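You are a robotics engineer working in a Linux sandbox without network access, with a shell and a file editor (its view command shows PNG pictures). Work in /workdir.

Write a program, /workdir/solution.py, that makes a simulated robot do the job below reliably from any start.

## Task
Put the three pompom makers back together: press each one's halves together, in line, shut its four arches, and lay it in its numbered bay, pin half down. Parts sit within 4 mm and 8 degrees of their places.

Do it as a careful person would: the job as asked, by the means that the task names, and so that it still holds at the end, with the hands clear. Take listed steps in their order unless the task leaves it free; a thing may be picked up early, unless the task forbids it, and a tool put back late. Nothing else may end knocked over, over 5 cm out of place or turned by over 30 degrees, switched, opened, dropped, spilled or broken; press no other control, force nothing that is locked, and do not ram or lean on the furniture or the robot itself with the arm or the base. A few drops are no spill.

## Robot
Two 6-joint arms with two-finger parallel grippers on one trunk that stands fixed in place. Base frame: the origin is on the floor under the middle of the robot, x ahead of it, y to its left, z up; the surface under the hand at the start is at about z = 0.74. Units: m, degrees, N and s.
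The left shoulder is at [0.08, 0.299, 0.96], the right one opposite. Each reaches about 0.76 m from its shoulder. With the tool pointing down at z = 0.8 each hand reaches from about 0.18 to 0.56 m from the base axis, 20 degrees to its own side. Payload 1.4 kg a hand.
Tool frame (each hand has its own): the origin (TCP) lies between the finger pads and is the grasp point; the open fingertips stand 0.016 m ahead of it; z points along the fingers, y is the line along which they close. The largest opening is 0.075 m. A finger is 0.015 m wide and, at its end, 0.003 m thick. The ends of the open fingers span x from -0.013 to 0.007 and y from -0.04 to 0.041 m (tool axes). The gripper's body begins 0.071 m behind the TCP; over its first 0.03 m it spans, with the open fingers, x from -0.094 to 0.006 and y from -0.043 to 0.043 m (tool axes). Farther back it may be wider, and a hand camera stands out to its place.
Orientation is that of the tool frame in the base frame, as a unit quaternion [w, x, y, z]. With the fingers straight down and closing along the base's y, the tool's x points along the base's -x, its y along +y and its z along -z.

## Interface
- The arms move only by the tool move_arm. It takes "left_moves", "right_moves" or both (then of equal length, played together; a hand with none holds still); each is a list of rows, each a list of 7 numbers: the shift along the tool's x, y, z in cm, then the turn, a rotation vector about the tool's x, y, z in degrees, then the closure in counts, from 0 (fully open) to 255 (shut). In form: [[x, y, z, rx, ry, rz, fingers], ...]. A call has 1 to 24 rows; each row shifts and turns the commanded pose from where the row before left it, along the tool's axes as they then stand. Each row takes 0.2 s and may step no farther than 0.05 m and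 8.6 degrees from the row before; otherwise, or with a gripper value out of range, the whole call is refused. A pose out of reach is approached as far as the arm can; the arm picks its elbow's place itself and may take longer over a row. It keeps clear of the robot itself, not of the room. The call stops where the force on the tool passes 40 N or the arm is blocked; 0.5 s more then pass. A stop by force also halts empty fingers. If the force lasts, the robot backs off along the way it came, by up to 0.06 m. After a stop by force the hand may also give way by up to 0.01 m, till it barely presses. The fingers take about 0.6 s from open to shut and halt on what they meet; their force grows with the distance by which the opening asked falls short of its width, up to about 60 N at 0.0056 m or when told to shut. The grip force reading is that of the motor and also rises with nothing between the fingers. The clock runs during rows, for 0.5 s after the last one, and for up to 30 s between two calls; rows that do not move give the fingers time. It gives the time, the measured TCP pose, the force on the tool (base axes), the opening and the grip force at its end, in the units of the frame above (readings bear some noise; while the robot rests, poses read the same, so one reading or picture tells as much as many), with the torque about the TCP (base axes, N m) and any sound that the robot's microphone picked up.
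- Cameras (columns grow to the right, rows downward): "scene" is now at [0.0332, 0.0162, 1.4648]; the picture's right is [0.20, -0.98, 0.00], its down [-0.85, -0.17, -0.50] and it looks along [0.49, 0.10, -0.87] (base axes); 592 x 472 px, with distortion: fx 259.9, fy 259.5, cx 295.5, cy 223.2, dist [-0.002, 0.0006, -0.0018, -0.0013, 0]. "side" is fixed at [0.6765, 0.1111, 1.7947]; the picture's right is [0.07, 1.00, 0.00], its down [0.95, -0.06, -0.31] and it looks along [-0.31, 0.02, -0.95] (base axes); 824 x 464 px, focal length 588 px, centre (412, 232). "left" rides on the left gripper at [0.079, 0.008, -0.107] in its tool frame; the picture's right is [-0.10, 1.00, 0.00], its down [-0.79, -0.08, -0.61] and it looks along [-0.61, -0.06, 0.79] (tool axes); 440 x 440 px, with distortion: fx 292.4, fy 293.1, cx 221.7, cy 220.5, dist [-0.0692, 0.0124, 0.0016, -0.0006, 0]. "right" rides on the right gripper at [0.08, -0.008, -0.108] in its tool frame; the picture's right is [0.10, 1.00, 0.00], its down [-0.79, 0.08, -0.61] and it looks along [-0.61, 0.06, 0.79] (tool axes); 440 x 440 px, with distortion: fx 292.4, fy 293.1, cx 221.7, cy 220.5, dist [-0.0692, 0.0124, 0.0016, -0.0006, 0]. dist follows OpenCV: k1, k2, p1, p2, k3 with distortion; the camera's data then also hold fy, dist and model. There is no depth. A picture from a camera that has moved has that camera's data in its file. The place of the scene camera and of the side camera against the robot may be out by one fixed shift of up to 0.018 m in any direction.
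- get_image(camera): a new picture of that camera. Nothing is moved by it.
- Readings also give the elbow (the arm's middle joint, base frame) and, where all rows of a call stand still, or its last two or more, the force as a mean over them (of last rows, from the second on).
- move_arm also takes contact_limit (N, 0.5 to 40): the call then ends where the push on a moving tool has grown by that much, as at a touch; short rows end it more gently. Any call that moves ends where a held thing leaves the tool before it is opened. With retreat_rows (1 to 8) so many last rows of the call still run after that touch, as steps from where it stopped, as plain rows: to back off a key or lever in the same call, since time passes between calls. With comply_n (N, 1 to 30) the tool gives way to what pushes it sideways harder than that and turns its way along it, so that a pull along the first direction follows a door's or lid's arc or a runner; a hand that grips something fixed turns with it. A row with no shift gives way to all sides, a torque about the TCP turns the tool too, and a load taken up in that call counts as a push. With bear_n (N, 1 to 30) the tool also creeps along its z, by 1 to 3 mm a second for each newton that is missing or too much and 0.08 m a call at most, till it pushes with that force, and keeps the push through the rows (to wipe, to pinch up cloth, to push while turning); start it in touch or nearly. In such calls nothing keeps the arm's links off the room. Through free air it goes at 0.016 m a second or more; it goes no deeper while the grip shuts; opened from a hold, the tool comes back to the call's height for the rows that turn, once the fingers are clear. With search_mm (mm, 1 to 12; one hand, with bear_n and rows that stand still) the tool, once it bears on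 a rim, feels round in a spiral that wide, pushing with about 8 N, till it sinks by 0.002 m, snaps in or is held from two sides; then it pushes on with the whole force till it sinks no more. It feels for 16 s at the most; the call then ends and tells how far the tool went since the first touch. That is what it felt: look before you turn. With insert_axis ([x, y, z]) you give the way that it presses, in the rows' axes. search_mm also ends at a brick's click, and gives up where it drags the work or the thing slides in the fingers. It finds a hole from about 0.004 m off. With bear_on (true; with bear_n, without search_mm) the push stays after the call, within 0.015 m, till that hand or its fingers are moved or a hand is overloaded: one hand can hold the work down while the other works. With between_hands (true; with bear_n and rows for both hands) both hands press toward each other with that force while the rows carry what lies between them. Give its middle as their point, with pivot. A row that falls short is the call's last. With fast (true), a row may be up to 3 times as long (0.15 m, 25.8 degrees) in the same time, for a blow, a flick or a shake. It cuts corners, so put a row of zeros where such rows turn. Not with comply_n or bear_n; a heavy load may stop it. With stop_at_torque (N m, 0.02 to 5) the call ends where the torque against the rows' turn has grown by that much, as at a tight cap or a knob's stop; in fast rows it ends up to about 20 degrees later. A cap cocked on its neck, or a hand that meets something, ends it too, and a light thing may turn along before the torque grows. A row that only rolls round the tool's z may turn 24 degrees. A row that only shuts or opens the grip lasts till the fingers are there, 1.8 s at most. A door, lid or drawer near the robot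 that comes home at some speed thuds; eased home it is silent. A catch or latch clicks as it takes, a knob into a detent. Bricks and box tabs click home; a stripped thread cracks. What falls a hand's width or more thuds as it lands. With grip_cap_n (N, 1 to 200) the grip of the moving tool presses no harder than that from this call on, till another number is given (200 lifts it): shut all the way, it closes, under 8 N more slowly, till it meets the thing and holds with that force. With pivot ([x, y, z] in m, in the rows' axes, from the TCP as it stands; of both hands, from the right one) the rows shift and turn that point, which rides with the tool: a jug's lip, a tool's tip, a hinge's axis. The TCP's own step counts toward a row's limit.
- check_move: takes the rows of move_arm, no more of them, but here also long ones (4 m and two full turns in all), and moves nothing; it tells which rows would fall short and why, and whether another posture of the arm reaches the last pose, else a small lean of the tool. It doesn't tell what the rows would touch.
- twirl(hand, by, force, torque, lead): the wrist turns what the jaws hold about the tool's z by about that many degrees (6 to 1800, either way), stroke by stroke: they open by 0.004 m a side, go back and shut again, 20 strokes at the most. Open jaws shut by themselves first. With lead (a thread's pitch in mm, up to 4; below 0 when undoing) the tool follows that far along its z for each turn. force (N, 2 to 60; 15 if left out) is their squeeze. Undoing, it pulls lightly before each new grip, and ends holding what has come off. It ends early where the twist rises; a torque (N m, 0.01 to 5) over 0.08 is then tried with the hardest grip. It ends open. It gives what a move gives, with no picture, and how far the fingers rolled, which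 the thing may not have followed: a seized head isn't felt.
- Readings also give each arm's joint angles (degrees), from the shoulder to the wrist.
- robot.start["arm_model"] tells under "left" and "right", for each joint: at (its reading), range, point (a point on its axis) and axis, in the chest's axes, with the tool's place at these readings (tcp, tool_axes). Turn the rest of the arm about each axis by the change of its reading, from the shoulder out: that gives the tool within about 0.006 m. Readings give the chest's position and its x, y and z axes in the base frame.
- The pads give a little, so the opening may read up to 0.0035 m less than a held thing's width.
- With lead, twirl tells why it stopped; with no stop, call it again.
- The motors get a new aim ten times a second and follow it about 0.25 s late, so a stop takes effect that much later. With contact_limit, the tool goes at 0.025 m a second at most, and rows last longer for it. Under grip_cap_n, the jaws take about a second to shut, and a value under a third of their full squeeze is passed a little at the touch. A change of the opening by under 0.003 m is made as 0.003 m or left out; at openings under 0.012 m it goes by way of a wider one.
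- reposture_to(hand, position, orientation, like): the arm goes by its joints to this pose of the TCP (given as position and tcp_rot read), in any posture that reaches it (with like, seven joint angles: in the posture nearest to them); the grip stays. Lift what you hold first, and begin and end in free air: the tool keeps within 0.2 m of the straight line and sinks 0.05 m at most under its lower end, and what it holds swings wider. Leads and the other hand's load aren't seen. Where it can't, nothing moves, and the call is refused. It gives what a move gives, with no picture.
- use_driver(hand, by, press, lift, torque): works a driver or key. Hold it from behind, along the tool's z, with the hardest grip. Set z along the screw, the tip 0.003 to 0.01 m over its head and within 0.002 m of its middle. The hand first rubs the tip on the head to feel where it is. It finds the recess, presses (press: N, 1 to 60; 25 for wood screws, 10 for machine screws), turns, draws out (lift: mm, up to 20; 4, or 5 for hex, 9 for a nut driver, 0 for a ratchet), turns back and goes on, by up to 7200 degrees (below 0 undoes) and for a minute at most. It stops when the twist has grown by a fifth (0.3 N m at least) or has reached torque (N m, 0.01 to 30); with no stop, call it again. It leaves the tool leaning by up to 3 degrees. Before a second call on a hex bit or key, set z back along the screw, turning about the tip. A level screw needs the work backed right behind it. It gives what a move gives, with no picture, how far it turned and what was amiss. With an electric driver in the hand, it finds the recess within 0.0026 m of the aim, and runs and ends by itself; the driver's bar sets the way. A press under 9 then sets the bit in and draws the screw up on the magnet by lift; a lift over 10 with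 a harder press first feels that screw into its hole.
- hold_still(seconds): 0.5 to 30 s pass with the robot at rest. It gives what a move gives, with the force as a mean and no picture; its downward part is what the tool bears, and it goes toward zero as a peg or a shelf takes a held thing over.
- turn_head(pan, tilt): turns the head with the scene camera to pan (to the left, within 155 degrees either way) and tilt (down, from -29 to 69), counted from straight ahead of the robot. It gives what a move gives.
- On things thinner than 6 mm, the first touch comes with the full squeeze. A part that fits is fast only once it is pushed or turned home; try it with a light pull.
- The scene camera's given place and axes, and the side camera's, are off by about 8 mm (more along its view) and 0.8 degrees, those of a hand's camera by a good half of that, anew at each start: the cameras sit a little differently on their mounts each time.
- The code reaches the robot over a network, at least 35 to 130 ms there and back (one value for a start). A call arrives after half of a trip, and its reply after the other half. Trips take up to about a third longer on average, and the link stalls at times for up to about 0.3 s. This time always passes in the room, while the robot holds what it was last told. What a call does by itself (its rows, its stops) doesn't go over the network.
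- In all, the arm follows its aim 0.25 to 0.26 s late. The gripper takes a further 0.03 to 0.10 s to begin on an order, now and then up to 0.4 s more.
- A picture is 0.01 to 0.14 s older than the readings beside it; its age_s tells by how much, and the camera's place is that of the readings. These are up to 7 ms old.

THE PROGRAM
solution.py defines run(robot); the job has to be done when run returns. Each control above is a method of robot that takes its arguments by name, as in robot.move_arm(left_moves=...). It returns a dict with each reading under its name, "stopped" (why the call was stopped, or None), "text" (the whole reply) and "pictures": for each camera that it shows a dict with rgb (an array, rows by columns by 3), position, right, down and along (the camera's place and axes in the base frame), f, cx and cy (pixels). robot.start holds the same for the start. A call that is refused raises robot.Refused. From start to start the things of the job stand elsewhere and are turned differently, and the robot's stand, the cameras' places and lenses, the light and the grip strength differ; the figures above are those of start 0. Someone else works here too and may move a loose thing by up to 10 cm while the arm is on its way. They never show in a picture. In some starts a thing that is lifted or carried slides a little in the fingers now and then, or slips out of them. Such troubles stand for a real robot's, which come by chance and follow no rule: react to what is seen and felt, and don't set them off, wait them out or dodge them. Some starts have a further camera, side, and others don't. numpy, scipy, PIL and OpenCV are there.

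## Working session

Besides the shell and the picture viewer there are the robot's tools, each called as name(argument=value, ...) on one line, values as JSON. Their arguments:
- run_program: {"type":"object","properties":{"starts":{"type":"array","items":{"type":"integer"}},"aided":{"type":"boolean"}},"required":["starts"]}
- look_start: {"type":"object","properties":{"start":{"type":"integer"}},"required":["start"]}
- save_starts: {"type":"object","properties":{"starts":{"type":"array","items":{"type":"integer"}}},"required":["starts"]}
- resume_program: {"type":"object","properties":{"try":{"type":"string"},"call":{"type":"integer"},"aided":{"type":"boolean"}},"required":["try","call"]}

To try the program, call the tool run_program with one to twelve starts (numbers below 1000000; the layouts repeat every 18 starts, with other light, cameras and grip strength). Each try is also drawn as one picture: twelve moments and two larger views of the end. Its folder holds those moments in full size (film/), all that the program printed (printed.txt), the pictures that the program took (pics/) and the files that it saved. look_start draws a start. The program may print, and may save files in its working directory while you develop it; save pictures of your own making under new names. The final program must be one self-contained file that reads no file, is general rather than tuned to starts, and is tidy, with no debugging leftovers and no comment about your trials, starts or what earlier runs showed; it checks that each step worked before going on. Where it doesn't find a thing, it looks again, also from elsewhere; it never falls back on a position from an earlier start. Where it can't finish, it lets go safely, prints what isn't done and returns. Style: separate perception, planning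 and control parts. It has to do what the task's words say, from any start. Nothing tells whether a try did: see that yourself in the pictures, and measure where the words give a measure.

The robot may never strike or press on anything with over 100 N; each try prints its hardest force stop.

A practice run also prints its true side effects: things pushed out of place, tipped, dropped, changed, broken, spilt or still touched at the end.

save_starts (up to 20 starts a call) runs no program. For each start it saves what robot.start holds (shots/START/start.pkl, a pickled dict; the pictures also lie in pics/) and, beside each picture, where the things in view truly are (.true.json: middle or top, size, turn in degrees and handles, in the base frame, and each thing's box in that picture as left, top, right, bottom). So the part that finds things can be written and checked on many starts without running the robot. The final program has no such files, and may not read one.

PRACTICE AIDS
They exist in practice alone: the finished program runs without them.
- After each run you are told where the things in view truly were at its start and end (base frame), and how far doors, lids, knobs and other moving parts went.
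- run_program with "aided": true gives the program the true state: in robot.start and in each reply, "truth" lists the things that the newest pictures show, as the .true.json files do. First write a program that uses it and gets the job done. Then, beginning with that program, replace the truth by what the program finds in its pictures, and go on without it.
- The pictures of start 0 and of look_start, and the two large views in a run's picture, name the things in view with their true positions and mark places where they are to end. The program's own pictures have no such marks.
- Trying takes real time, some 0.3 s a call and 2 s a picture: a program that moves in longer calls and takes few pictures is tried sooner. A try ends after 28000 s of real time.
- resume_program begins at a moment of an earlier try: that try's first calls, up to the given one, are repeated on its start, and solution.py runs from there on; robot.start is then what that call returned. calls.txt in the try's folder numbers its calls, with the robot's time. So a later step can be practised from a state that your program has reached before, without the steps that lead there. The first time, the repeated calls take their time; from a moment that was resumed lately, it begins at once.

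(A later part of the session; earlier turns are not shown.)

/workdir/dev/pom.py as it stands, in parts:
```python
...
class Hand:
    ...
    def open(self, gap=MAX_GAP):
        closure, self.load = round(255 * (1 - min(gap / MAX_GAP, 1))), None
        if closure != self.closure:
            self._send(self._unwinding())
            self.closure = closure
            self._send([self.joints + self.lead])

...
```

```bash
cd /workdir; export OMP_NUM_THREADS=1; cat > dev/t21.py <<'E'
import pickle,numpy as np
np.set_printoptions(precision=2,suppress=True,linewidth=170)
R=sum((pickle.load(open(f'/workdir/tmp/t20_{k}.pkl','rb')) for k in (0,1)),[])
for r in R:
    d=r['d']; stacked=len(d)==2 and max(d.values())<0.03
    r['true']=(r['kind']=='maker' and stacked) or (not stacked and d.get(r['kind'],9)<0.03)
    r['false']=len(d)==2 and min(d.values())>0.04
    r['c']=r['rest'][1]-r['hub'][1]
T=[r for r in R if r['true'] and r['a']>0.72]; F=[r for r in R if r['false'] and r['a']>0.62]
print(len(R),len(T),len(F),sum(r['ok'] for r in F),sum(not r['ok'] for r in T))
Fo=[r for r in F if r['ok']]
for nm,f in dict(a=lambda r:r['a'],grey=lambda r:r['grey'],h10=lambda r:r['hub'][0],h25=lambda r:r['hub'][1],h50=lambda r:r['hub'][2],r75=lambda r:r['rest'][1],c=lambda r:r['c'],c2=lambda r:r['rest'][2]-r['hub'][2],red=lambda r:r['red'],vis=lambda r:r['hubvis'],inview=lambda r:r['inview']).items():
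    print(f'{nm:6}','T',np.nanpercentile([f(r) for r in T],(0,2,10,50,90,98,100)),'F',np.nanpercentile([f(r) for r in Fo],(0,2,10,50,90,98,100)))
if __name__=='__main__':
  for r in sorted(Fo,key=lambda r:-r['a'])[:40]: print(r['path'][:17],r['kind'][0],f"a{r['a']:.2f}",r['local'][:2],f"g{r['grey']:.2f} onb{r['onb']:.1f} red{r['red']:.2f} c{r['c']:.2f}",np.array(r['hub']),np.array(r['rest']),f"vis{r['hubvis']:.1f} in{r['inview']:.1f}",(r['angles']*57.3).round())
  print()
  for r in sorted(T,key=lambda r:r['c'])[:14]: print(r['path'][:17],r['kind'][0],f"a{r['a']:.2f}",r['ok'],r['local'][:2],f"g{r['grey']:.2f} onb{r['onb']:.1f} red{r['red']:.2f} c{r['c']:.2f}",np.array(r['hub']),np.array(r['rest']),f"vis{r['hubvis']:.1f} in{r['inview']:.1f}",(r['angles']*57.3).round())
E
python dev/t21.py
```

```text
1181 126 527 114 14
a      T [0.72 0.73 0.77 0.87 0.96 0.97 0.98] F [0.62 0.62 0.65 0.77 0.87 0.9  0.9 ]
grey   T [0.03 0.09 0.21 0.65 0.84 0.98 0.99] F [0.21 0.25 0.33 0.44 0.54 0.64 0.87]
h10    T [-0.62 -0.53 -0.46 -0.25 -0.07 -0.03  0.01] F [-0.71 -0.36 -0.23  0.03  0.23  0.31  0.36]
h25    T [-0.41 -0.38 -0.35 -0.14 -0.03  0.22  0.34] F [-0.49 -0.2  -0.11  0.13  0.32  0.37  0.37]
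h50    T [-0.27 -0.26 -0.23 -0.07  0.02  0.57  0.63] F [-0.1  -0.08  0.04  0.3   0.41  0.45  0.53]
r75    T [0.26 0.3  0.34 0.54 0.74 0.78 0.81] F [-0.02  0.04  0.07  0.44  0.6   0.64  0.76]
c      T [0.2  0.31 0.47 0.63 1.08 1.12 1.16] F [-0.12  0.03  0.11  0.25  0.44  0.59  0.69]
c2     T [-0.14  0.11  0.49  0.66  1.    1.05  1.07] F [-0.13 -0.01  0.12  0.22  0.36  0.47  0.55]
red    T [-0.3  -0.3  -0.28 -0.24 -0.14 -0.04 -0.03] F [-0.33 -0.32 -0.3  -0.23 -0.18 -0.1   0.23]
vis    T [0.13 0.51 1.   1.   1.   1.   1.  ] F [0.01 0.29 0.76 1.   1.   1.   1.  ]
inview T [0.61 0.87 1.   1.   1.   1.   1.  ] F [0.73 1.   1.   1.   1.   1.   1.  ]
041_start174/c111 p a0.90 [0.17 0.11] g0.37 onb0.3 red-0.24 c0.25 [0.12 0.32 0.4 ] [0.5  0.57 0.58] vis0.6 in1.0 [161.   1.]
035_start175/c022 p a0.90 [0.19 0.13] g0.26 onb0.8 red-0.23 c0.31 [0.07 0.28 0.41] [0.5  0.59 0.6 ] vis1.0 in1.0 [161.  -4.]
037_start157/c022 p a0.90 [0.15 0.15] g0.36 onb0.7 red-0.24 c0.28 [0.05 0.27 0.38] [0.43 0.55 0.58] vis1.0 in1.0 [173.  -3.]
035_start107/c022 p a0.89 [0.16 0.14] g0.24 onb0.6 red-0.27 c0.10 [0.16 0.37 0.43] [0.42 0.46 0.54] vis0.8 in1.0 [177.   3.]
034_start169/c019 s a0.89 [ 0.18 -0.15] g0.21 onb0.3 red-0.30 c0.02 [0.31 0.37 0.53] [0.35 0.39 0.4 ] vis1.0 in1.0 [ -3. 169.]
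041_start174/c111 s a0.88 [0.17 0.11] g0.52 onb0.0 red-0.31 c0.07 [0.36 0.37 0.37] [0.41 0.44 0.52] vis0.0 in1.0 [160.   6.]
041_start136/c086 p a0.87 [0.19 0.11] g0.28 onb0.7 red-0.20 c0.25 [0.12 0.27 0.35] [0.44 0.52 0.62] vis1.0 in1.0 [167.  -1.]
041_start139/c089 p a0.87 [0.17 0.13] g0.31 onb0.7 red-0.25 c0.23 [0.14 0.3  0.4 ] [0.51 0.53 0.54] vis1.0 in1.0 [174.  -1.]
041_start174/c091 m a0.87 [0.17 0.13] g0.53 onb0.0 red-0.24 c0.41 [0.06 0.17 0.37] [0.53 0.58 0.6 ] vis1.0 in1.0 [140.  -3. 139.  -0.]
035_start175/c022 p a0.87 [0.19 0.12] g0.25 onb0.7 red-0.25 c0.22 [0.28 0.36 0.41] [0.48 0.58 0.6 ] vis1.0 in1.0 [170.   2.]
037_start157/c022 p a0.87 [0.16 0.13] g0.44 onb0.6 red-0.26 c0.29 [0.19 0.27 0.36] [0.43 0.56 0.58] vis1.0 in1.0 [170.   0.]
041_start174/c091 m a0.87 [0.17 0.11] g0.57 onb0.0 red-0.20 c0.41 [0.06 0.17 0.35] [0.52 0.57 0.6 ] vis1.0 in1.0 [159.  12. 161.   5.]
035_start107/c022 p a0.86 [0.17 0.1 ] g0.31 onb0.5 red-0.26 c0.19 [0.22 0.3  0.4 ] [0.45 0.49 0.52] vis1.0 in1.0 [155.  -2.]
034_start166/c019 p a0.86 [0.19 0.13] g0.59 onb0.6 red-0.24 c0.51 [0.02 0.1  0.21] [0.47 0.61 0.64] vis1.0 in1.0 [159.  -7.]
034_start166/c019 p a0.85 [0.19 0.15] g0.50 onb0.7 red-0.23 c0.55 [0.02 0.09 0.21] [0.57 0.64 0.65] vis1.0 in1.0 [170.  -1.]
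041_start174/c111 m a0.84 [0.17 0.11] g0.57 onb0.0 red-0.21 c0.39 [0.05 0.17 0.34] [0.51 0.56 0.6 ] vis1.0 in1.0 [161.  11. 158.   7.]
038_start158/c023 p a0.84 [ 0.15 -0.22] g0.34 onb0.4 red-0.24 c0.18 [0.01 0.29 0.38] [0.39 0.47 0.53] vis0.9 in1.0 [169.   0.]
041_start139/c089 p a0.84 [0.18 0.11] g0.34 onb0.7 red-0.25 c0.23 [0.2  0.3  0.37] [0.5  0.53 0.54] vis1.0 in1.0 [173.   0.]
041_start174/c131 p a0.84 [0.18 0.12] g0.30 onb0.6 red-0.24 c0.24 [0.2  0.31 0.4 ] [0.48 0.55 0.6 ] vis1.0 in1.0 [171.  15.]
041_start139/c089 p a0.84 [-0.05 -0.39] g0.42 onb1.0 red-0.23 c0.43 [-0.25 -0.11  0.14] [0.03 0.31 0.41] vis1.0 in1.0 [179.  -3.]
037_start157/c022 p a0.84 [0.17 0.13] g0.49 onb0.5 red-0.26 c0.27 [0.21 0.26 0.35] [0.42 0.53 0.58] vis1.0 in1.0 [170.   2.]
038_start158/c552 p a0.83 [ 0.16 -0.2 ] g0.35 onb0.5 red-0.27 c0.20 [0.11 0.31 0.39] [0.45 0.51 0.54] vis1.0 in1.0 [176.  -1.]
041_start108/c088 m a0.83 [0.19 0.14] g0.38 onb0.0 red-0.21 c0.33 [0.16 0.3  0.45] [0.58 0.63 0.66] vis1.0 in1.0 [21. 28. 13. 22.]
037_start157/c022 p a0.83 [-0.06 -0.38] g0.42 onb1.0 red-0.21 c0.36 [-0.2  -0.09  0.21] [-0.    0.27  0.38] vis1.0 in1.0 [177.  -3.]
038_start127/c023 p a0.83 [0.18 0.11] g0.55 onb0.2 red-0.28 c0.22 [0.23 0.28 0.34] [0.43 0.5  0.54] vis1.0 in1.0 [169.  15.]
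038_start158/c376 p a0.82 [ 0.15 -0.17] g0.29 onb0.6 red-0.25 c0.20 [0.03 0.28 0.4 ] [0.44 0.49 0.51] vis1.0 in1.0 [154.  -7.]
038_start158/c552 p a0.82 [ 0.17 -0.24] g0.54 onb0.1 red-0.30 c0.16 [0.24 0.29 0.35] [0.4  0.45 0.52] vis1.0 in1.0 [170.   5.]
041_start174/c131 m a0.82 [0.17 0.11] g0.65 onb0.0 red-0.18 c0.49 [0.03 0.11 0.29] [0.54 0.59 0.61] vis1.0 in1.0 [169.  -2. 170.  -1.]
035_start107/c022 p a0.82 [-0.04 -0.39] g0.48 onb1.0 red-0.21 c0.13 [-0.16 -0.08  0.16] [0.02 0.05 0.3 ] vis1.0 in1.0 [171.  -2.]
041_start108/c156 p a0.82 [0.18 0.11] g0.87 onb0.0 red0.23 c0.59 [-0.39 -0.23  0.08] [0.27 0.36 0.41] vis1.0 in0.7 [170.   8.]
035_start172/c023 p a0.82 [-0.04 -0.41] g0.39 onb1.0 red-0.16 c0.29 [-0.27 -0.17 -0.07] [0.06 0.12 0.26] vis1.0 in1.0 [ -3. 172.]
034_start169/c019 p a0.82 [ 0.18 -0.18] g0.37 onb0.7 red-0.22 c0.36 [0.   0.06 0.32] [0.36 0.42 0.49] vis1.0 in1.0 [169.  -0.]
034_start169/c019 m a0.81 [ 0.19 -0.16] g0.31 onb0.4 red-0.30 c0.28 [0.22 0.34 0.42] [0.58 0.62 0.64] vis1.0 in1.0 [167.  -7. 171.  -0.]
041_start174/c131 p a0.81 [0.19 0.1 ] g0.35 onb0.0 red-0.26 c0.20 [0.17 0.35 0.45] [0.52 0.55 0.59] vis1.0 in1.0 [168.  18.]
041_start174/c173 s a0.81 [ 0.16 -0.23] g0.31 onb0.0 red-0.32 c0.21 [0.3  0.36 0.45] [0.54 0.57 0.59] vis0.7 in1.0 [178.   8.]
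037_start156/c023 p a0.81 [ 0.01 -0.43] g0.35 onb1.0 red-0.17 c0.17 [-0.17 -0.08  0.02] [0.02 0.08 0.32] vis1.0 in1.0 [170.  -2.]
041_start108/c156 s a0.81 [0.18 0.11] g0.47 onb0.0 red0.06 c-0.12 [0.07 0.32 0.4 ] [0.01 0.19 0.32] vis1.0 in0.7 [170.   1.]
037_start158/c311 s a0.81 [ 0.15 -0.13] g0.46 onb0.2 red-0.31 c0.12 [0.23 0.31 0.39] [0.36 0.43 0.46] vis1.0 in1.0 [ -3. 172.]
034_start169/c019 m a0.81 [ 0.21 -0.21] g0.45 onb0.0 red-0.29 c0.37 [0.05 0.26 0.41] [0.6  0.63 0.64] vis0.6 in1.0 [120.   3. 121.   5.]
034_start169/c019 p a0.80 [ 0.18 -0.18] g0.38 onb0.7 red-0.22 c0.34 [0.   0.08 0.32] [0.36 0.42 0.5 ] vis1.0 in1.0 [169.   0.]

038_start119/c022 s a0.84 False [-0.   -0.44] g0.18 onb0.4 red-0.26 c0.20 [-0.03  0.21  0.63] [0.29 0.41 0.48] vis1.0 in1.0 [112.  20.]
037_start158/c023 s a0.79 False [ 0.   -0.42] g0.18 onb0.3 red-0.28 c0.27 [-0.07  0.34  0.6 ] [0.36 0.61 0.63] vis1.0 in1.0 [116. 170.]
034_start164/c351 m a0.75 True [0.12 0.08] g0.37 onb1.0 red-0.12 c0.30 [-0.17 -0.03  0.08] [0.04 0.26 0.38] vis0.9 in1.0 [ -3. 171.  15. 171.]
034_start164/c509 m a0.84 True [0.12 0.09] g0.33 onb1.0 red-0.17 c0.32 [-0.02  0.04  0.2 ] [0.24 0.36 0.44] vis0.5 in1.0 [ 0.  1. -2. -0.]
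038_start158/c023 s a0.78 False [ 0.01 -0.43] g0.21 onb0.3 red-0.28 c0.36 [-0.07  0.27  0.6 ] [0.37 0.62 0.64] vis1.0 in1.0 [116. 170.]
034_start169/c019 s a0.83 False [ 0.03 -0.38] g0.13 onb1.0 red-0.04 c0.36 [-0.06 -0.03  0.01] [0.18 0.34 0.43] vis1.0 in1.0 [112. 170.]
034_start164/c351 m a0.85 True [0.12 0.09] g0.48 onb1.0 red-0.20 c0.37 [-0.08 -0.03  0.08] [0.21 0.34 0.43] vis0.8 in1.0 [-0. -1.  1. -3.]
041_start139/c089 s a0.84 True [-0.09 -0.42] g0.73 onb1.0 red-0.26 c0.43 [-0.19 -0.12 -0.06] [0.02 0.31 0.46] vis1.0 in1.0 [170. 128.]
034_start164/c212 m a0.86 False [0.13 0.09] g0.21 onb1.0 red-0.14 c0.43 [-0.07 -0.02  0.19] [0.3  0.42 0.51] vis0.5 in1.0 [-0. -1. -1. -2.]
038_start119/c022 s a0.77 False [ 0.02 -0.43] g0.18 onb0.9 red-0.07 c0.44 [-0.05 -0.03  0.01] [0.26 0.41 0.49] vis1.0 in1.0 [108.  22.]
034_start163/c019 s a0.89 True [-0.07 -0.04] g0.67 onb1.0 red-0.24 c0.45 [-0.28 -0.15 -0.05] [0.14 0.3  0.39] vis1.0 in1.0 [166. 171.]
034_start163/c019 s a0.86 True [-0.07 -0.05] g0.68 onb1.0 red-0.24 c0.46 [-0.2  -0.14 -0.07] [0.23 0.33 0.41] vis1.0 in1.0 [166. 172.]
037_start111/c024 s a0.87 True [-0.01 -0.43] g0.78 onb0.8 red-0.26 c0.46 [-0.19 -0.11 -0.06] [0.24 0.35 0.42] vis1.0 in1.0 [163. 163.]
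037_start111/c024 s a0.89 True [-0.01 -0.43] g0.77 onb0.8 red-0.25 c0.47 [-0.19 -0.11 -0.06] [0.25 0.36 0.43] vis1.0 in1.0 [170. 166.]
```

```bash
cd /workdir; ls; ls src dev; wc -l src/*.py; cat src/3_find.py
```

```text
dev
pics
runs
shots
solution.py
src
start0
tmp
tools_view.py
dev:
__pycache__
b1.py
b1r.py
base.py
build.py
calib.py
calib2.py
cam.py
case.py
cl.py
dry.py
dv.py
e1.py
e10.py
e11.py
e12.py
e13.py
e14.py
e17.py
e19.py
e2.py
e3.py
e4.py
e5.py
e6.py
e7.py
e8.py
e9.py
ed.py
fing.py
fing2.py
full.py
hold.py
kin.py
lg.sh
mont.py
plot.py
pom.py
pv.py
records.pkl
refine.py
reinit.py
shape.py
sm.sh
t1.py
t10.py
t11.py
t12.py
t13.py
t14.py
t15.py
t16.py
t17.py
t18.py
t19.py
t2.py
t2.sh
t20.py
t21.py
t5.py
t6.py
t7.py
t8.py
t9.py
tr.py
vis.py
wrapper.py
x1.py
x10.py
x11.py
x2.py
x3.py
x4.py
x5.py
x6.py
x7.py
x8.py
x9.py
x_jit.py

src:
0_head.py
1_shapes.py
2_fit.py
3_find.py
4_calib.py
5_control.py
6_plan.py
7_scene.py
8_job.py
   126 src/0_head.py
   253 src/1_shapes.py
   312 src/2_fit.py
   267 src/3_find.py
   190 src/4_calib.py
   212 src/5_control.py
   353 src/6_plan.py
   208 src/7_scene.py
   366 src/8_job.py
  2287 total


# =============================================================================================
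# Perception: finding things by their colour and outline
# =============================================================================================

CELL = 2 * MM
YAW_STEP = 5 * DEG
SEARCHED_BEYOND = np.array([0.015, 0.125])      # the board's long edges and its ends
ARCH_COLOUR = {38: "white", 48: "teal", 58: "blue"}


def colours_in(view):
    """How far each pixel has each colour; off the board, on the bright table, white tells nothing."""
    green, blue, light = np.moveaxis(view.traits, 2, 0)
    colours = {"blue": ramp(blue, 0.35, 0.7), "wood": ramp(blue, -0.05, -0.14)}
    colours["teal"] = ramp(green, 0.4, 0.75) * (1 - colours["blue"])
    dull = 1 - colours["blue"] - colours["teal"]
    paleness = green + blue + 0.2 * light.clip(0)
    plain, table = ramp(paleness, 0.1, 0.3) * dull * view.board, dull * (1 - view.board)
    return colours | {"white": plain * ramp(light, -0.05, 0.3), "brown": ramp(paleness, 0.12, 0.05) * view.board,
                      "grey": plain * ramp(light, 0.3, 0.05) + table * ramp(light, 0.5, 0.2), "plain": plain, "table": table}


def rectangle(x, y, half_x, half_y):
    return np.array([[[x - half_x, y - half_y], [x + half_x, y - half_y], [x + half_x, y + half_y], [x - half_x, y + half_y]]])


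def stencil(outlines, yaw, reach):
    """The area of these flat polygons, turned by yaw, on a grid of cells around their origin."""
    cells = int(reach / CELL)
    mask = np.zeros((2 * cells + 1, 2 * cells + 1), np.uint8)
    for outline in (outlines @ rotation((0, 0, yaw))[:2, :2].T / CELL + cells)[..., ::-1]:
        cv2.fillConvexPoly(mask, np.int32(outline * 16), 1, shift=4)
    return mask


def contrast_kernel(mask):
    """Mean inside the mask's edge less the mean in a band around it."""
    away, within = (cv2.distanceTransform(area, cv2.DIST_L2, 3) for area in (1 - mask, mask))
    inside, band = (within > 0) & (within < 12), (away > 1.5) & (away < 6)
    return np.float32(inside / inside.sum() - band / band.sum())


def response(evidence, kernel):
    return cv2.filter2D(evidence, -1, kernel, borderType=cv2.BORDER_CONSTANT)


def peaks(score, count):
    score = score.copy()
    for _ in range(count):
        cell = np.unravel_index(np.argmax(score), score.shape)
        yield float(score[cell]), cell
        cv2.circle(score, (int(cell[1]), int(cell[0])), int(0.025 / CELL), -9, -1)


@lru_cache(None)
def part_kernels(size):
    """Kernels for the hub at each yaw and for an arch, about its hinge, at each direction."""
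    mesh = part_mesh(size, "pin")
    upward = np.cross(mesh.faces[:, 1] - mesh.faces[:, 0], mesh.faces[:, 2] - mesh.faces[:, 0])[:, 2] > 1e-10
    hub, arch = mesh.faces[upward & (mesh.link == 0), :, :2], mesh.faces[upward & (mesh.link == 1), :, :2] - mesh.hinges[0, :2]
    reach = hinge_reach(size)
    return ([contrast_kernel(stencil(hub, yaw, reach + 0.02)) for yaw in np.arange(0, np.pi, YAW_STEP)],
            [contrast_kernel(stencil(arch, yaw, 2 * reach + 0.025)) for yaw in np.arange(0, 2 * np.pi, YAW_STEP)])


def grid(low, high, height):
    xs, ys = (np.arange(a, b, CELL) for a, b in zip(low, high))
    return np.stack(np.meshgrid(xs, ys, [height], indexing="ij"), -1)[:, :, 0]


def laid_flat(view, layers, points):
    """Layers of the view at a grid of points, and how sharply each point is seen (0 for not at all)."""
    pixels, depth = view.project(points)
    pixels = np.float32(pixels.clip(-9, 9999))
    softening = max(0.3, 0.4 * CELL * view.focal[0] / max(np.median(depth), 0.3))
    seen = np.uint8(cv2.remap(view.usable * view.clear_of_fingers, pixels, None, cv2.INTER_NEAREST) * (depth > 0.02))
    sharpness = ramp(cv2.distanceTransform(seen, cv2.DIST_L2, 3), 1, 20) * np.maximum(depth, 0.02) ** -3.0
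    return [cv2.remap(blur(layer, softening), pixels, None, cv2.INTER_LINEAR) for layer in layers], np.float32(sharpness)


def find_board(view):
    """Score and pose of the brown work board."""
    points = grid((0.1, -0.85), (0.9, 0.85), BOARD_TOP)
    (redness,), sharpness = laid_flat(view, [redness_of(view.traits)], points)
    brown = ramp(redness, *np.percentile(redness[sharpness > 0], (30, 90))) * (sharpness > 0)
    found = []
    for yaw in np.arange(-10, 11, 2) * DEG:
        (score, cell), = peaks(response(brown, contrast_kernel(stencil(rectangle(0, 0, *BOARD_HALF), yaw, 0.49))), 1)
        found.append((score, level(*points[cell], yaw)))
    return max(found, key=lambda entry: entry[0])


class TopView:
    """Views laid flat at some height and merged, as evidence for each colour; known faces are left out."""

    def __init__(self, views, board, height, known=np.zeros((0, 3, 3))):
        self.points = grid(board[:2, 3] - BOARD_HALF - 0.14, board[:2, 3] + BOARD_HALF + 0.14, BOARD_TOP + height)
        self.board, self.known, self.off_limits = board, known, ~on_board(board, self.points, -SEARCHED_BEYOND)
        names, total, self.sharpness = ("white", "teal", "blue", "grey", "wood"), 0, {}
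        for view in views:
            colours, unknown = colours_in(view), 1 - view.silhouette(known, 3)
            layers, self.sharpness[view] = laid_flat(view, [colours[name] * unknown for name in names], self.points)
            total = total + np.array(layers) * self.sharpness[view] ** 4
        self.colours = dict(zip(names, total / (sum(sharpness ** 4 for sharpness in self.sharpness.values()) + 1e-6)))

    def rule_out_behind(self, holder):
        local = apply(inverse(holder), self.points)
        self.off_limits |= (local[..., 0] > HOLDER_HALF[0] - 0.02) & (np.abs(local[..., 1]) < HOLDER_HALF[1] + 0.01)

    def resting_height(self, kind, x, y):
        """Beside the board a part lies lower, with one end or both on the table."""
        return BOARD_TOP + REST[kind] - 5 * MM * (not on_board(self.board, (x, y, BOARD_TOP)))

    def cells(self, points):
        cells = np.rint((points[..., :2] - self.points[0, 0, :2]) / CELL).astype(int)
        return tuple(cells.clip(0, np.subtract(self.points.shape[:2], 1)).T)

    def best_views(self, body):
        cells = self.cells(body.faces()[::20, 0])
        merit = {view: np.mean(sharpness[cells] ** 0.2) for view, sharpness in self.sharpness.items()}
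        return sorted((view for view in merit if merit[view] >= 0.7 * max(merit.values())), key=merit.get, reverse=True)

    def find_parts(self, size, count, openings=(WIDE_OPEN,)):
        """The best places for a half or a maker: (score, x, y, yaw, arch angles)."""
        hubs, arches = part_kernels(size)
        margin = int(hinge_reach(size) / CELL) + 2
        arches = [np.pad(response(self.colours[ARCH_COLOUR[size]], kernel), margin) for kernel in arches]
        rows, columns = self.points.shape[:2]

        def swings(index, end, cells=np.s_[:, :]):
            row, column = np.rint(polar(hinge_reach(size) / CELL, index * YAW_STEP + end * np.pi)).astype(int) + margin
            directions = np.rint(index + (np.array(openings) + end * np.pi) / YAW_STEP).astype(int) % len(arches)
            return np.array([arches[d][row:row + rows, column:column + columns][cells] for d in directions])

        scores = []
        for index, kernel in enumerate(hubs):
            hub, arms = response(self.colours["grey"], kernel), swings(index, 0).max(0) + swings(index, 1).max(0)
            scores.append((hub + arms + np.minimum(hub, arms)) / 4)
        found = []
        for score, cell in peaks(np.max(scores, 0) - self.off_limits, count):
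            index = int(np.argmax([layer[cell] for layer in scores]))
            angles = [openings[np.argmax(swings(index, end, cell) + 0.05 * np.equal(openings, max(openings)))] for end in (0, 1)]
            found.append((score, *self.points[cell][:2], index * YAW_STEP, angles))
        return found

    def find_holder(self):
        """The likeliest pose of the holder, by its wood and its three labels."""
        shapes = [("wood", rectangle(0, 0, *HOLDER_HALF), 1 / 2)]
        shapes += [(ARCH_COLOUR[size], rectangle(-0.0565, BAY_PLACE[size][1], 0.009, 0.018), 1 / 6) for size in SIZES]
        found = []
        for yaw in np.arange(-60 * DEG, 61 * DEG, YAW_STEP):
            (score, cell), = peaks(sum(weight * response(self.colours[colour], contrast_kernel(stencil(outline, yaw, 0.145)))
                                       for colour, outline, weight in shapes) - self.off_limits, 1)
            found.append((score, level(*self.points[cell][:2], BOARD_TOP, yaw)))
        return max(found, key=lambda entry: entry[0])[1]


# =============================================================================================
# Perception: telling what a thing is
# =============================================================================================

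ANY_OPENING = tuple(np.arange(0, 171, 10) * DEG)


@dataclass
class Sighting:
    name: tuple
    view: View
    fit: Fit


class ColourEvidence:
    """Where a view shows the colour of one size's arches, and where what they lie on; other things' faces are left out."""

    def __init__(self, view, size, others):
        colours, colour = colours_in(view), ARCH_COLOUR[size]
        self.view, self.weight = view, view.usable * view.clear_of_fingers * (1 - view.silhouette(others, 3))
        self.alike = colours["plain"] + colours["table"] if colour == "white" else colours[colour]
        self.grey = colours["plain"] + colours["table"] - ramp(view.traits[..., 2], 0.25, 0.5)
        self.vote = ((self.alike - colours["brown"] - colours["table"]) * self.weight).ravel()

    def bears_out(self, fit):
        """Whether the hub is grey and the arches have their colour; the closer the fit, the less grey will do."""
        faces, arches = fit.body.faces(), fit.body.mesh.link > 0
        hub = self.view.silhouette(faces[~arches]) * self.weight
        rest = self.view.silhouette(faces[arches]) * self.weight * (1 - hub)
        return (np.average(self.grey, weights=hub + 1e-6) > np.interp(fit.agreement, (0.78, 0.95), (0.35, 0.1))
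                and np.average(self.alike, weights=rest + 1e-6) > 0.2)

    def hides_wood(self, fit):
        """Whether what should stand out of the holder is any less red than the holder."""
        faces = fit.body.faces()
        shown = self.view.silhouette(faces[faces[..., 2].min(1) > BOARD_TOP + HOLDER_TOP + 2 * MM]) * self.weight
        return shown.any() and np.average(redness_of(self.view.traits), weights=shown) < 0.03

    def likeliest_angles(self, body):
        """The angles at which the arches best cover their colour, found for one end after the other."""
        def area(faces, chosen):
            return self.view.silhouette(faces[chosen]).ravel() > 0

        angles, swung = body.angles.copy(), [Body(body.mesh, body.pose, 0 * body.angles + angle).faces() for angle in ANY_OPENING]
        liking = np.r_[0.15, 0.03, np.zeros(len(swung) - 2), 0.04]      # for as it is, shut and wide open
        for end in (0, 1):
            faces, links = Body(body.mesh, body.pose, angles).faces(), np.arange(end, len(angles), 2) + 1
            areas = np.array([[area(option, body.mesh.link == link) for option in (faces, *swung)] for link in links])
            shown = np.flatnonzero(areas.any((0, 1)) & ~area(faces, ~np.isin(body.mesh.link, links)))
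            (lower, upper), vote = np.float32(areas[..., shown])[[0, -1]], self.vote[shown]
            score = ((lower @ vote)[:, None] + upper @ vote - (lower * vote) @ upper.T) / (lower.sum(1).max() + 1)
            score += liking[:, None] + liking + np.eye(len(liking)) * (9 if len(links) == 1 else 0.03)
            for link, choice in zip(links, np.unravel_index(np.argmax(score), score.shape)):
                angles[link - 1] = (body.angles[link - 1], *ANY_OPENING)[choice]
        return angles

    def corrected(self, fit):
        """The fit, made anew if an arch stands quite elsewhere."""
        angles = self.likeliest_angles(fit.body) if fit.agreement > 0.5 else fit.body.angles
        if np.abs(angles - fit.body.angles).max() < 12 * DEG:
            return fit
        guess = Body(fit.body.mesh, fit.body.pose, angles)
        anew, = best_fits(self.view, [guess], [freedom(guess, 6 * MM, 6 * MM, 0.04, swing=0.1)], (NEAR_BY_COLOUR, NEAR_BY_SHADE))
        return anew if anew.agreement > fit.agreement - 0.02 else fit


def convincing(fit, name, tracked=False):
    """Whether a fit can be trusted; less will do for a thing that was only just measured."""
    return fit.agreement > (0.4 if name == HOLDER else 0.5 if tracked else 0.62)


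def sight(top, name, guess, holder=None, **limits):
    """A sighting of the named thing close to a guess, on the board or in a holder, or None; in doubt, a second view is asked."""
    sightings = []
    for view in top.best_views(guess)[:2]:
        try:
            schedules = [NEAR_BY_SHADE, NEAR_BY_COLOUR] + [WIDE_BY_COLOUR] * (name == HOLDER)
            fit, = best_fits(view, [guess], [freedom(guess, **limits)], schedules, [holder] if holder else [], 0.86)
            evidence = name != HOLDER and ColourEvidence(view, name[0], top.known)
            fit = evidence.corrected(fit) if evidence and not holder else fit
        except Setback:
            continue
        risen = abs(fit.body.change_from(guess)[2])
        astray = risen > 1.2 * limits["rise"] + 2 * MM or top.off_limits[top.cells(fit.body.pose[:3, 3])]
        shows = not evidence or (evidence.hides_wood if holder else evidence.bears_out)(fit)
        if convincing(fit, name) and shows and not astray:
            sightings.append(Sighting(name, view, fit))
        if sightings and fit.agreement > 0.8 or fit.agreement < 0.5:
            break
    return best_of(sightings)


def best_of(sightings):
    return max(filter(None, sightings), key=lambda sighting: sighting.fit.agreement, default=None)


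def recognise_parts(top, size, kinds, openings, taken):
    """At each likely place that is not taken, the kind of part that fits best."""
    taken = list(taken)
    for score, x, y, yaw, angles in top.find_parts(size, 12, openings):
        guesses = {kind: Body(part_mesh(size, kind), level(x, y, top.resting_height(kind, x, y), yaw),
                              angles * (1 + (kind == "maker"))) for kind in kinds}
        if score > 0.14 and not any(covers(body, (x, y), 12 * MM) for body in taken):
            sighting = best_of(sight(top, (size, kind), guess, slide=0.01, rise=0.008, tilt=0.05, swing=0.08)
                               for kind, guess in guesses.items())
            if sighting and sighting.fit.agreement > 0.9:
                taken.append(sighting.fit.body)
            yield sighting
```

```bash
cd /workdir; cat src/7_scene.py; cat src/0_head.py
```

```text
# =============================================================================================
# Perception: the scene as last seen
# =============================================================================================

FIRM = 0.003                    # freedom of an arch that nothing has touched


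def freedom_in_grip(body, slide=3 * MM):
    return freedom(body, slide, slide, slide / 0.05, slide / 0.05, FIRM)


def bay_offset(holder, maker, size):
    """Shift and turn of a maker from its place in the holder."""
    return difference(bay_pose(holder, size), maker.facing(yaw_of(holder)).pose)


def with_sighting(found, sighting):
    """The sightings by kind, with this one in place of those of its kind or at its place, if it is better than they."""
    own = sighting.name[1]
    rivals = [kind for kind, other in found.items() if kind == own or overlap(other.fit.body, sighting.fit.body)]
    if best_of([*map(found.get, rivals), sighting]) is not sighting:
        return found
    return {kind: other for kind, other in found.items() if kind not in rivals} | {own: sighting}


class Scene:
    """The board and the things on it; every sighting also improves the calibration."""

    def __init__(self, hands):
        self.board, self.things, self.joined = None, {}, set()
        self.calibration = Calibration(hand.arm for hand in hands)

    def see_fingers(self, hand):
        view = hand.view()
        guess = view.fingers.pop()
        fit, = fit_bodies(view, [guess], freedoms=[freedom(guess, 6 * MM, 6 * MM, 0.3 * DEG, 0.3 * DEG)])
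        self.calibration.see_fingers(hand.arm, apply(inverse(view.camera) @ fit.body.pose, (0, 0, TIP)))
        self.calibration.solve()

    def see_board(self, picture):
        score, board = find_board(View(picture, camera_pose(picture)))
        self.board = board if score > 0.25 else None

    def look(self, hand):
        view = hand.view()
        view.mark_board(self.board)
        return view

    def put(self, name, body):
        """Sets where a thing is; what lies in the holder goes along with it."""
        if name == HOLDER:
            for other in company(self.things, HOLDER) if HOLDER in self.things else ():
                inside = self.things[other]
                self.things[other] = inside.at(body.pose @ inverse(self.things[HOLDER].pose) @ inside.pose)
            body = Body(holder_mesh(), body.pose)
        self.things[name] = body

    def remove(self, name):
        self.calibration.forget(name)
        return self.things.pop(name, None)

    def note(self, *sightings):
        """Things that lie on the bare board tell how the camera truly stands."""
        in_camera = []
        for sighting in sightings:
            name, body = sighting.name, sighting.fit.body
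            self.put(name, body.facing(yaw_of(self.things[name].pose)) if name in self.things else body)
            in_camera.append(inverse(sighting.view.camera) @ self.things[name].pose)
        for sighting, seen in zip(sightings, in_camera):
            name, view = sighting.name, sighting.view
            if name == HOLDER or on_board(self.board, self.things[name].pose[:3, 3]) and not company(self.things, name):
                self.calibration.see_lying(view.arm, view.joints, name, seen, sighting.fit, BOARD_TOP + REST[name[1]])
        self.calibration.solve()
        for sighting, seen in zip(sightings, in_camera):
            sighting.view.follow_calibration()
            self.put(sighting.name, self.things[sighting.name].at(sighting.view.camera @ seen))

    def search_holder(self, view):
        top, known = TopView([view], self.board, 0.012), [laden_holder(self.things)] if HOLDER in self.things else []
        guesses = known + [Body(known[0].mesh if known else holder_mesh(), top.find_holder())]
        sighting = best_of(sight(top, HOLDER, guess, slide=0.03, rise=0.03) for guess in guesses)
        if sighting and sighting.fit.agreement > 0.6:
            self.note(sighting)
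            return True
        return False

    def search_parts(self, views):
        """Finds all parts anew in views of the whole board, the most striking colours first."""
        holder = self.things[HOLDER]
        taken, known = [], holder.faces()[np.isin(holder.mesh.material, list(LABEL.values()))]
        for size in reversed(SIZES):
            for view in views:
                view.follow_calibration()
            top = TopView(views, self.board, 0.026 if size in self.joined else 0.012, known)
            top.rule_out_behind(self.things[HOLDER].pose)
            found = self._search_size(top, size, taken)
            for kind in {"pin", "socket", "maker"} - set(found):
                self.remove((size, kind))
            self.note(*found.values())
            taken += [sighting.fit.body for sighting in found.values()]
            known = np.concatenate([known, *(sighting.fit.body.faces() for sighting in found.values())])
            if "maker" not in found and len(found) == 2:
                self.joined.discard(size)
            elif "maker" in found and size not in self.joined:
                self.split(size)

    def _search_size(self, top, size, taken):
        """A maker or its two halves: where they were, or else wherever they show."""
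        def complete():
            return any(all(kind in found and found[kind].fit.agreement > 0.8 for kind in kinds) for kinds in (("maker",), halves))

        halves, found = ("pin", "socket"), {}
        expected = ("maker",) if size in self.joined else halves
        if size in self.joined:
            in_its_bay = Body(part_mesh(size, "maker"), bay_pose(self.things[HOLDER].pose, size), np.zeros(4))
            self.things.setdefault((size, "maker"), in_its_bay)
        for name in {(size, kind) for kind in expected} & set(self.things):
            last = self.things[name]
            if HOLDER in company(self.things, name):
                sighting = sight(top, name, last, laden_holder(self.things, name),
                                 slide=3 * MM, rise=2 * MM, tilt=0.03, spin=0.05, swing=0.02)
                if sighting:
                    return {name[1]: sighting}
            else:
                guess = last.at(raised(last.pose, top.resting_height(name[1], *last.pose[:2, 3]) - last.pose[2, 3]))
                if sighting := sight(top, name, guess, slide=0.01, rise=0.008, tilt=0.05, swing=0.05):
                    found[name[1]] = sighting
        for kinds, openings in ((expected, (0, WIDE_OPEN)), (("maker", *halves), ANY_OPENING)):
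            if not complete():
                for sighting in filter(None, islice(recognise_parts(top, size, kinds, openings, taken), 6)):
                    found = with_sighting(found, sighting)
                    if complete():
                        break
        if all(kind in found for kind in halves):
            return {kind: found[kind] for kind in halves}
        return {"maker": found["maker"]} if "maker" in found else found

    def split(self, size):
        """Counts a maker as two halves that only lie on each other."""
        maker = self.remove((size, "maker"))
        self.joined.discard(size)
        for kind, angles in zip(("pin", "socket"), maker.angles.reshape(2, 2)):
            self.things[size, kind] = Body(part_mesh(size, kind), maker.pose, angles)

    def _look_at(self, hand, name):
        """A view and the bodies that have to be fitted to see this thing, itself first; others in the holder are left out."""
        view, names = self.look(hand), [name] + company(self.things, name) * (name != HOLDER)
        for other in set(company(self.things, HOLDER)) - set(names) if HOLDER in names else ():
            in_front = view.silhouette(hand.carried.faces(), 9) if hand.load else 0
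            view.usable *= 1 - view.silhouette(self.things[other].faces(), 13) * (1 - in_front)
        return view, {name: self.things[name] for name in names}

    def locate(self, hand, name, reach=0.015, swing=0.05):
        """Measures a thing that should be within about this reach of where it was last seen."""
        view, group = self._look_at(hand, name)
        guesses, freedoms = list(group.values()), [freedom(body, reach, reach / 3, 0.04, swing=swing) for body in group.values()]
        if hand.load:
            guesses.append(hand.carried)
            freedoms.append(freedom_in_grip(hand.carried))
        fits = best_fits(view, guesses, freedoms, [WIDE_BY_COLOUR, NEAR_BY_SHADE] + [FAR_BY_COLOUR] * (len(group) == 1))
        if len(fits) == 1 and name != HOLDER:
            others = np.concatenate([body.faces() for other, body in self.things.items() if other != name])
            fits = [ColourEvidence(view, name[0], others).corrected(fits[0])]
        change = fits[0].body.change_from(guesses[0])
        if not convincing(fits[0], name) or np.linalg.norm(change[:2]) > 0.025 or abs(change[5]) > 20 * DEG:
            self.calibration.forget(name)
            raise Setback(f"the {title(name)} is not where it was")
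        if hand.load and convincing(fits[-1], hand.load.name):
            hand.load.body = fits[-1].body.at(inverse(hand.pose) @ fits[-1].body.pose)
        self.note(*reversed([Sighting(other, view, fit) for other, fit in zip(group, fits)]))
        return self.things[name]

    def see_load(self, hand):
        """Measures how the part sits in the fingers."""
        view, freedoms = self.look(hand), [freedom_in_grip(hand.carried, 5 * MM)]
        fit, = best_fits(view, [hand.carried], freedoms, (NEAR_BY_SHADE, NEAR_BY_COLOUR, WIDE_BY_COLOUR))
        if not convincing(fit, hand.load.name, tracked=True):
            raise Setback(f"the {title(hand.load.name)} is not in the fingers as it should be")
        hand.load.body = fit.body.at(inverse(hand.pose) @ fit.body.pose)

    def still_lies(self, hand, pin):
        """Whether the pin half shows on the board, beside where it would hang if it had come along with the socket half."""
        view, guess = self.look(hand), self.things[pin]
        view.usable *= view.clear_of_fingers * (1 - view.silhouette(joined(pin[0], guess, hand.carried).faces(), 9))
        try:
            fit, = fit_bodies(view, [guess], (), NEAR_BY_SHADE, [freedom(guess, 5 * MM, 2 * MM, 0.02, 0.05, FIRM)])
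        except Setback:
            return False
        return convincing(fit, pin)

    def see_over(self, hand, base):
        """Measures the load and the half-hidden thing close under it in one picture; gives the place of that thing."""
        (view, _), lower = self._look_at(hand, base), self.things[base].at(levelled(self.things[base].pose))

        def fit_both(stages, slide=0.3 * MM):
            freedoms = [freedom(lower, 3 * MM, 0.4 * MM, 0.005, 0.015, FIRM), freedom_in_grip(hand.carried, slide)]
            return fit_bodies(view, [lower, hand.carried], (), stages, freedoms)

        # In coarse pixels, the little that shows of the lower thing is easily mistaken for the shadow beside it.
        as_held = max(fit_both(CLOSE_BY_SHADE), fit_both(CLOSEST_BY_SHADE), key=lambda fits: fits[0].agreement)
        after_slide = fit_both(NEAR_BY_SHADE, 4 * MM)
        below, held = after_slide if any(a.agreement > b.agreement + 0.03 for a, b in zip(after_slide, as_held)) else as_held
        if not (convincing(below, base, tracked=True) and convincing(held, hand.load.name, tracked=True)):
            raise Setback(f"the {title(hand.load.name)} is not over the {title(base)}")
        hand.load.body = held.body.at(inverse(hand.pose) @ held.body.pose)
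        return levelled(below.body.pose)
"""Reassembles three pompom makers and lays each in its numbered bay.

Parts of this file: geometry, shapes, perception, calibration, control, planning, job.
Lengths are in metres and angles in radians, unless a name or a comment says otherwise.
Poses are 4 x 4 matrices in the base frame.
"""
from dataclasses import dataclass, replace
from functools import lru_cache
from itertools import islice, product

import cv2
import numpy as np
from scipy import sparse
from scipy.spatial import cKDTree
from scipy.spatial.transform import Rotation

MM = 1e-3
DEG = np.pi / 180
SIZES = (38, 48, 58)
BOARD_TOP = 0.749
TIP = 0.016                     # fingertips ahead of the TCP
MAX_GAP = 0.075


class Setback(Exception):
    """A step did not work; the job looks again and tries anew."""


# =============================================================================================
# Geometry
# =============================================================================================

def rotation(vector):
    return cv2.Rodrigues(np.asarray(vector, float))[0]


def rotation_vector(matrix):
    return Rotation.from_matrix(matrix[..., :3, :3]).as_rotvec()


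def pose(position=(0, 0, 0), axes=np.eye(3)):
    result = np.eye(4)
    result[:3, :3], result[:3, 3] = axes, position
    return result


def shift(x=0.0, y=0.0, z=0.0):
    return pose((x, y, z))


def turn(x=0.0, y=0.0, z=0.0):
    return pose(axes=rotation((x, y, z)))


def level(x, y, z, yaw):
    return shift(x, y, z) @ turn(z=yaw)


def inverse(a):
    return pose(-a[:3, :3].T @ a[:3, 3], a[:3, :3].T)


def apply(a, points):
    return np.asarray(points, float) @ a[:3, :3].T + a[:3, 3]


def apply_all(poses, points):
    return points @ poses[..., :3, :3].swapaxes(-1, -2) + poses[..., None, :3, 3]


def raised(a, height):
    return shift(z=height) @ a


def difference(a, b):
    """Shift and rotation vector, in base axes, that take pose a to pose b."""
    turned = rotation_vector(b[..., :3, :3] @ a[..., :3, :3].swapaxes(-1, -2))
    return np.concatenate([b[..., :3, 3] - a[..., :3, 3], turned], -1)


def displaced(a, change):
    return pose(a[:3, 3] + change[:3], rotation(change[3:6]) @ a[:3, :3])


def distance(a, b):
    return np.linalg.norm(a[:3, 3] - b[:3, 3])


def yaw_of(a):
    return np.arctan2(a[..., 1, 0], a[..., 0, 0])


def heading_of(tools):
    """The direction in which a tool's camera looks, seen from above."""
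    return np.arctan2(-tools[..., 1, 0], -tools[..., 0, 0])


def tilt_of(a):
    return np.arccos(np.clip(a[2, 2], -1, 1))


def levelled(a):
    return level(*a[:3, 3], yaw_of(a))


def settled(a):
    """The pose without a tilt that is too slight to be real."""
    return levelled(a) if tilt_of(a) < 3 * DEG else a


def wrap(angle, period=2 * np.pi):
    return (angle + period / 2) % period - period / 2


def polar(radius, angle):
    return np.stack([radius * np.cos(angle), radius * np.sin(angle)], -1)


def ramp(values, start, end):
    return np.clip((values - start) / (end - start), 0, 1).astype(np.float32)


def tool_down(yaw=0.0, pitch=0.0, roll=0.0):
    """Fingers down, closing along y; pitch leans the hand back, roll leans it to the right."""
    return turn(z=yaw) @ turn(y=-pitch) @ turn(x=roll) @ turn(y=np.pi)
```

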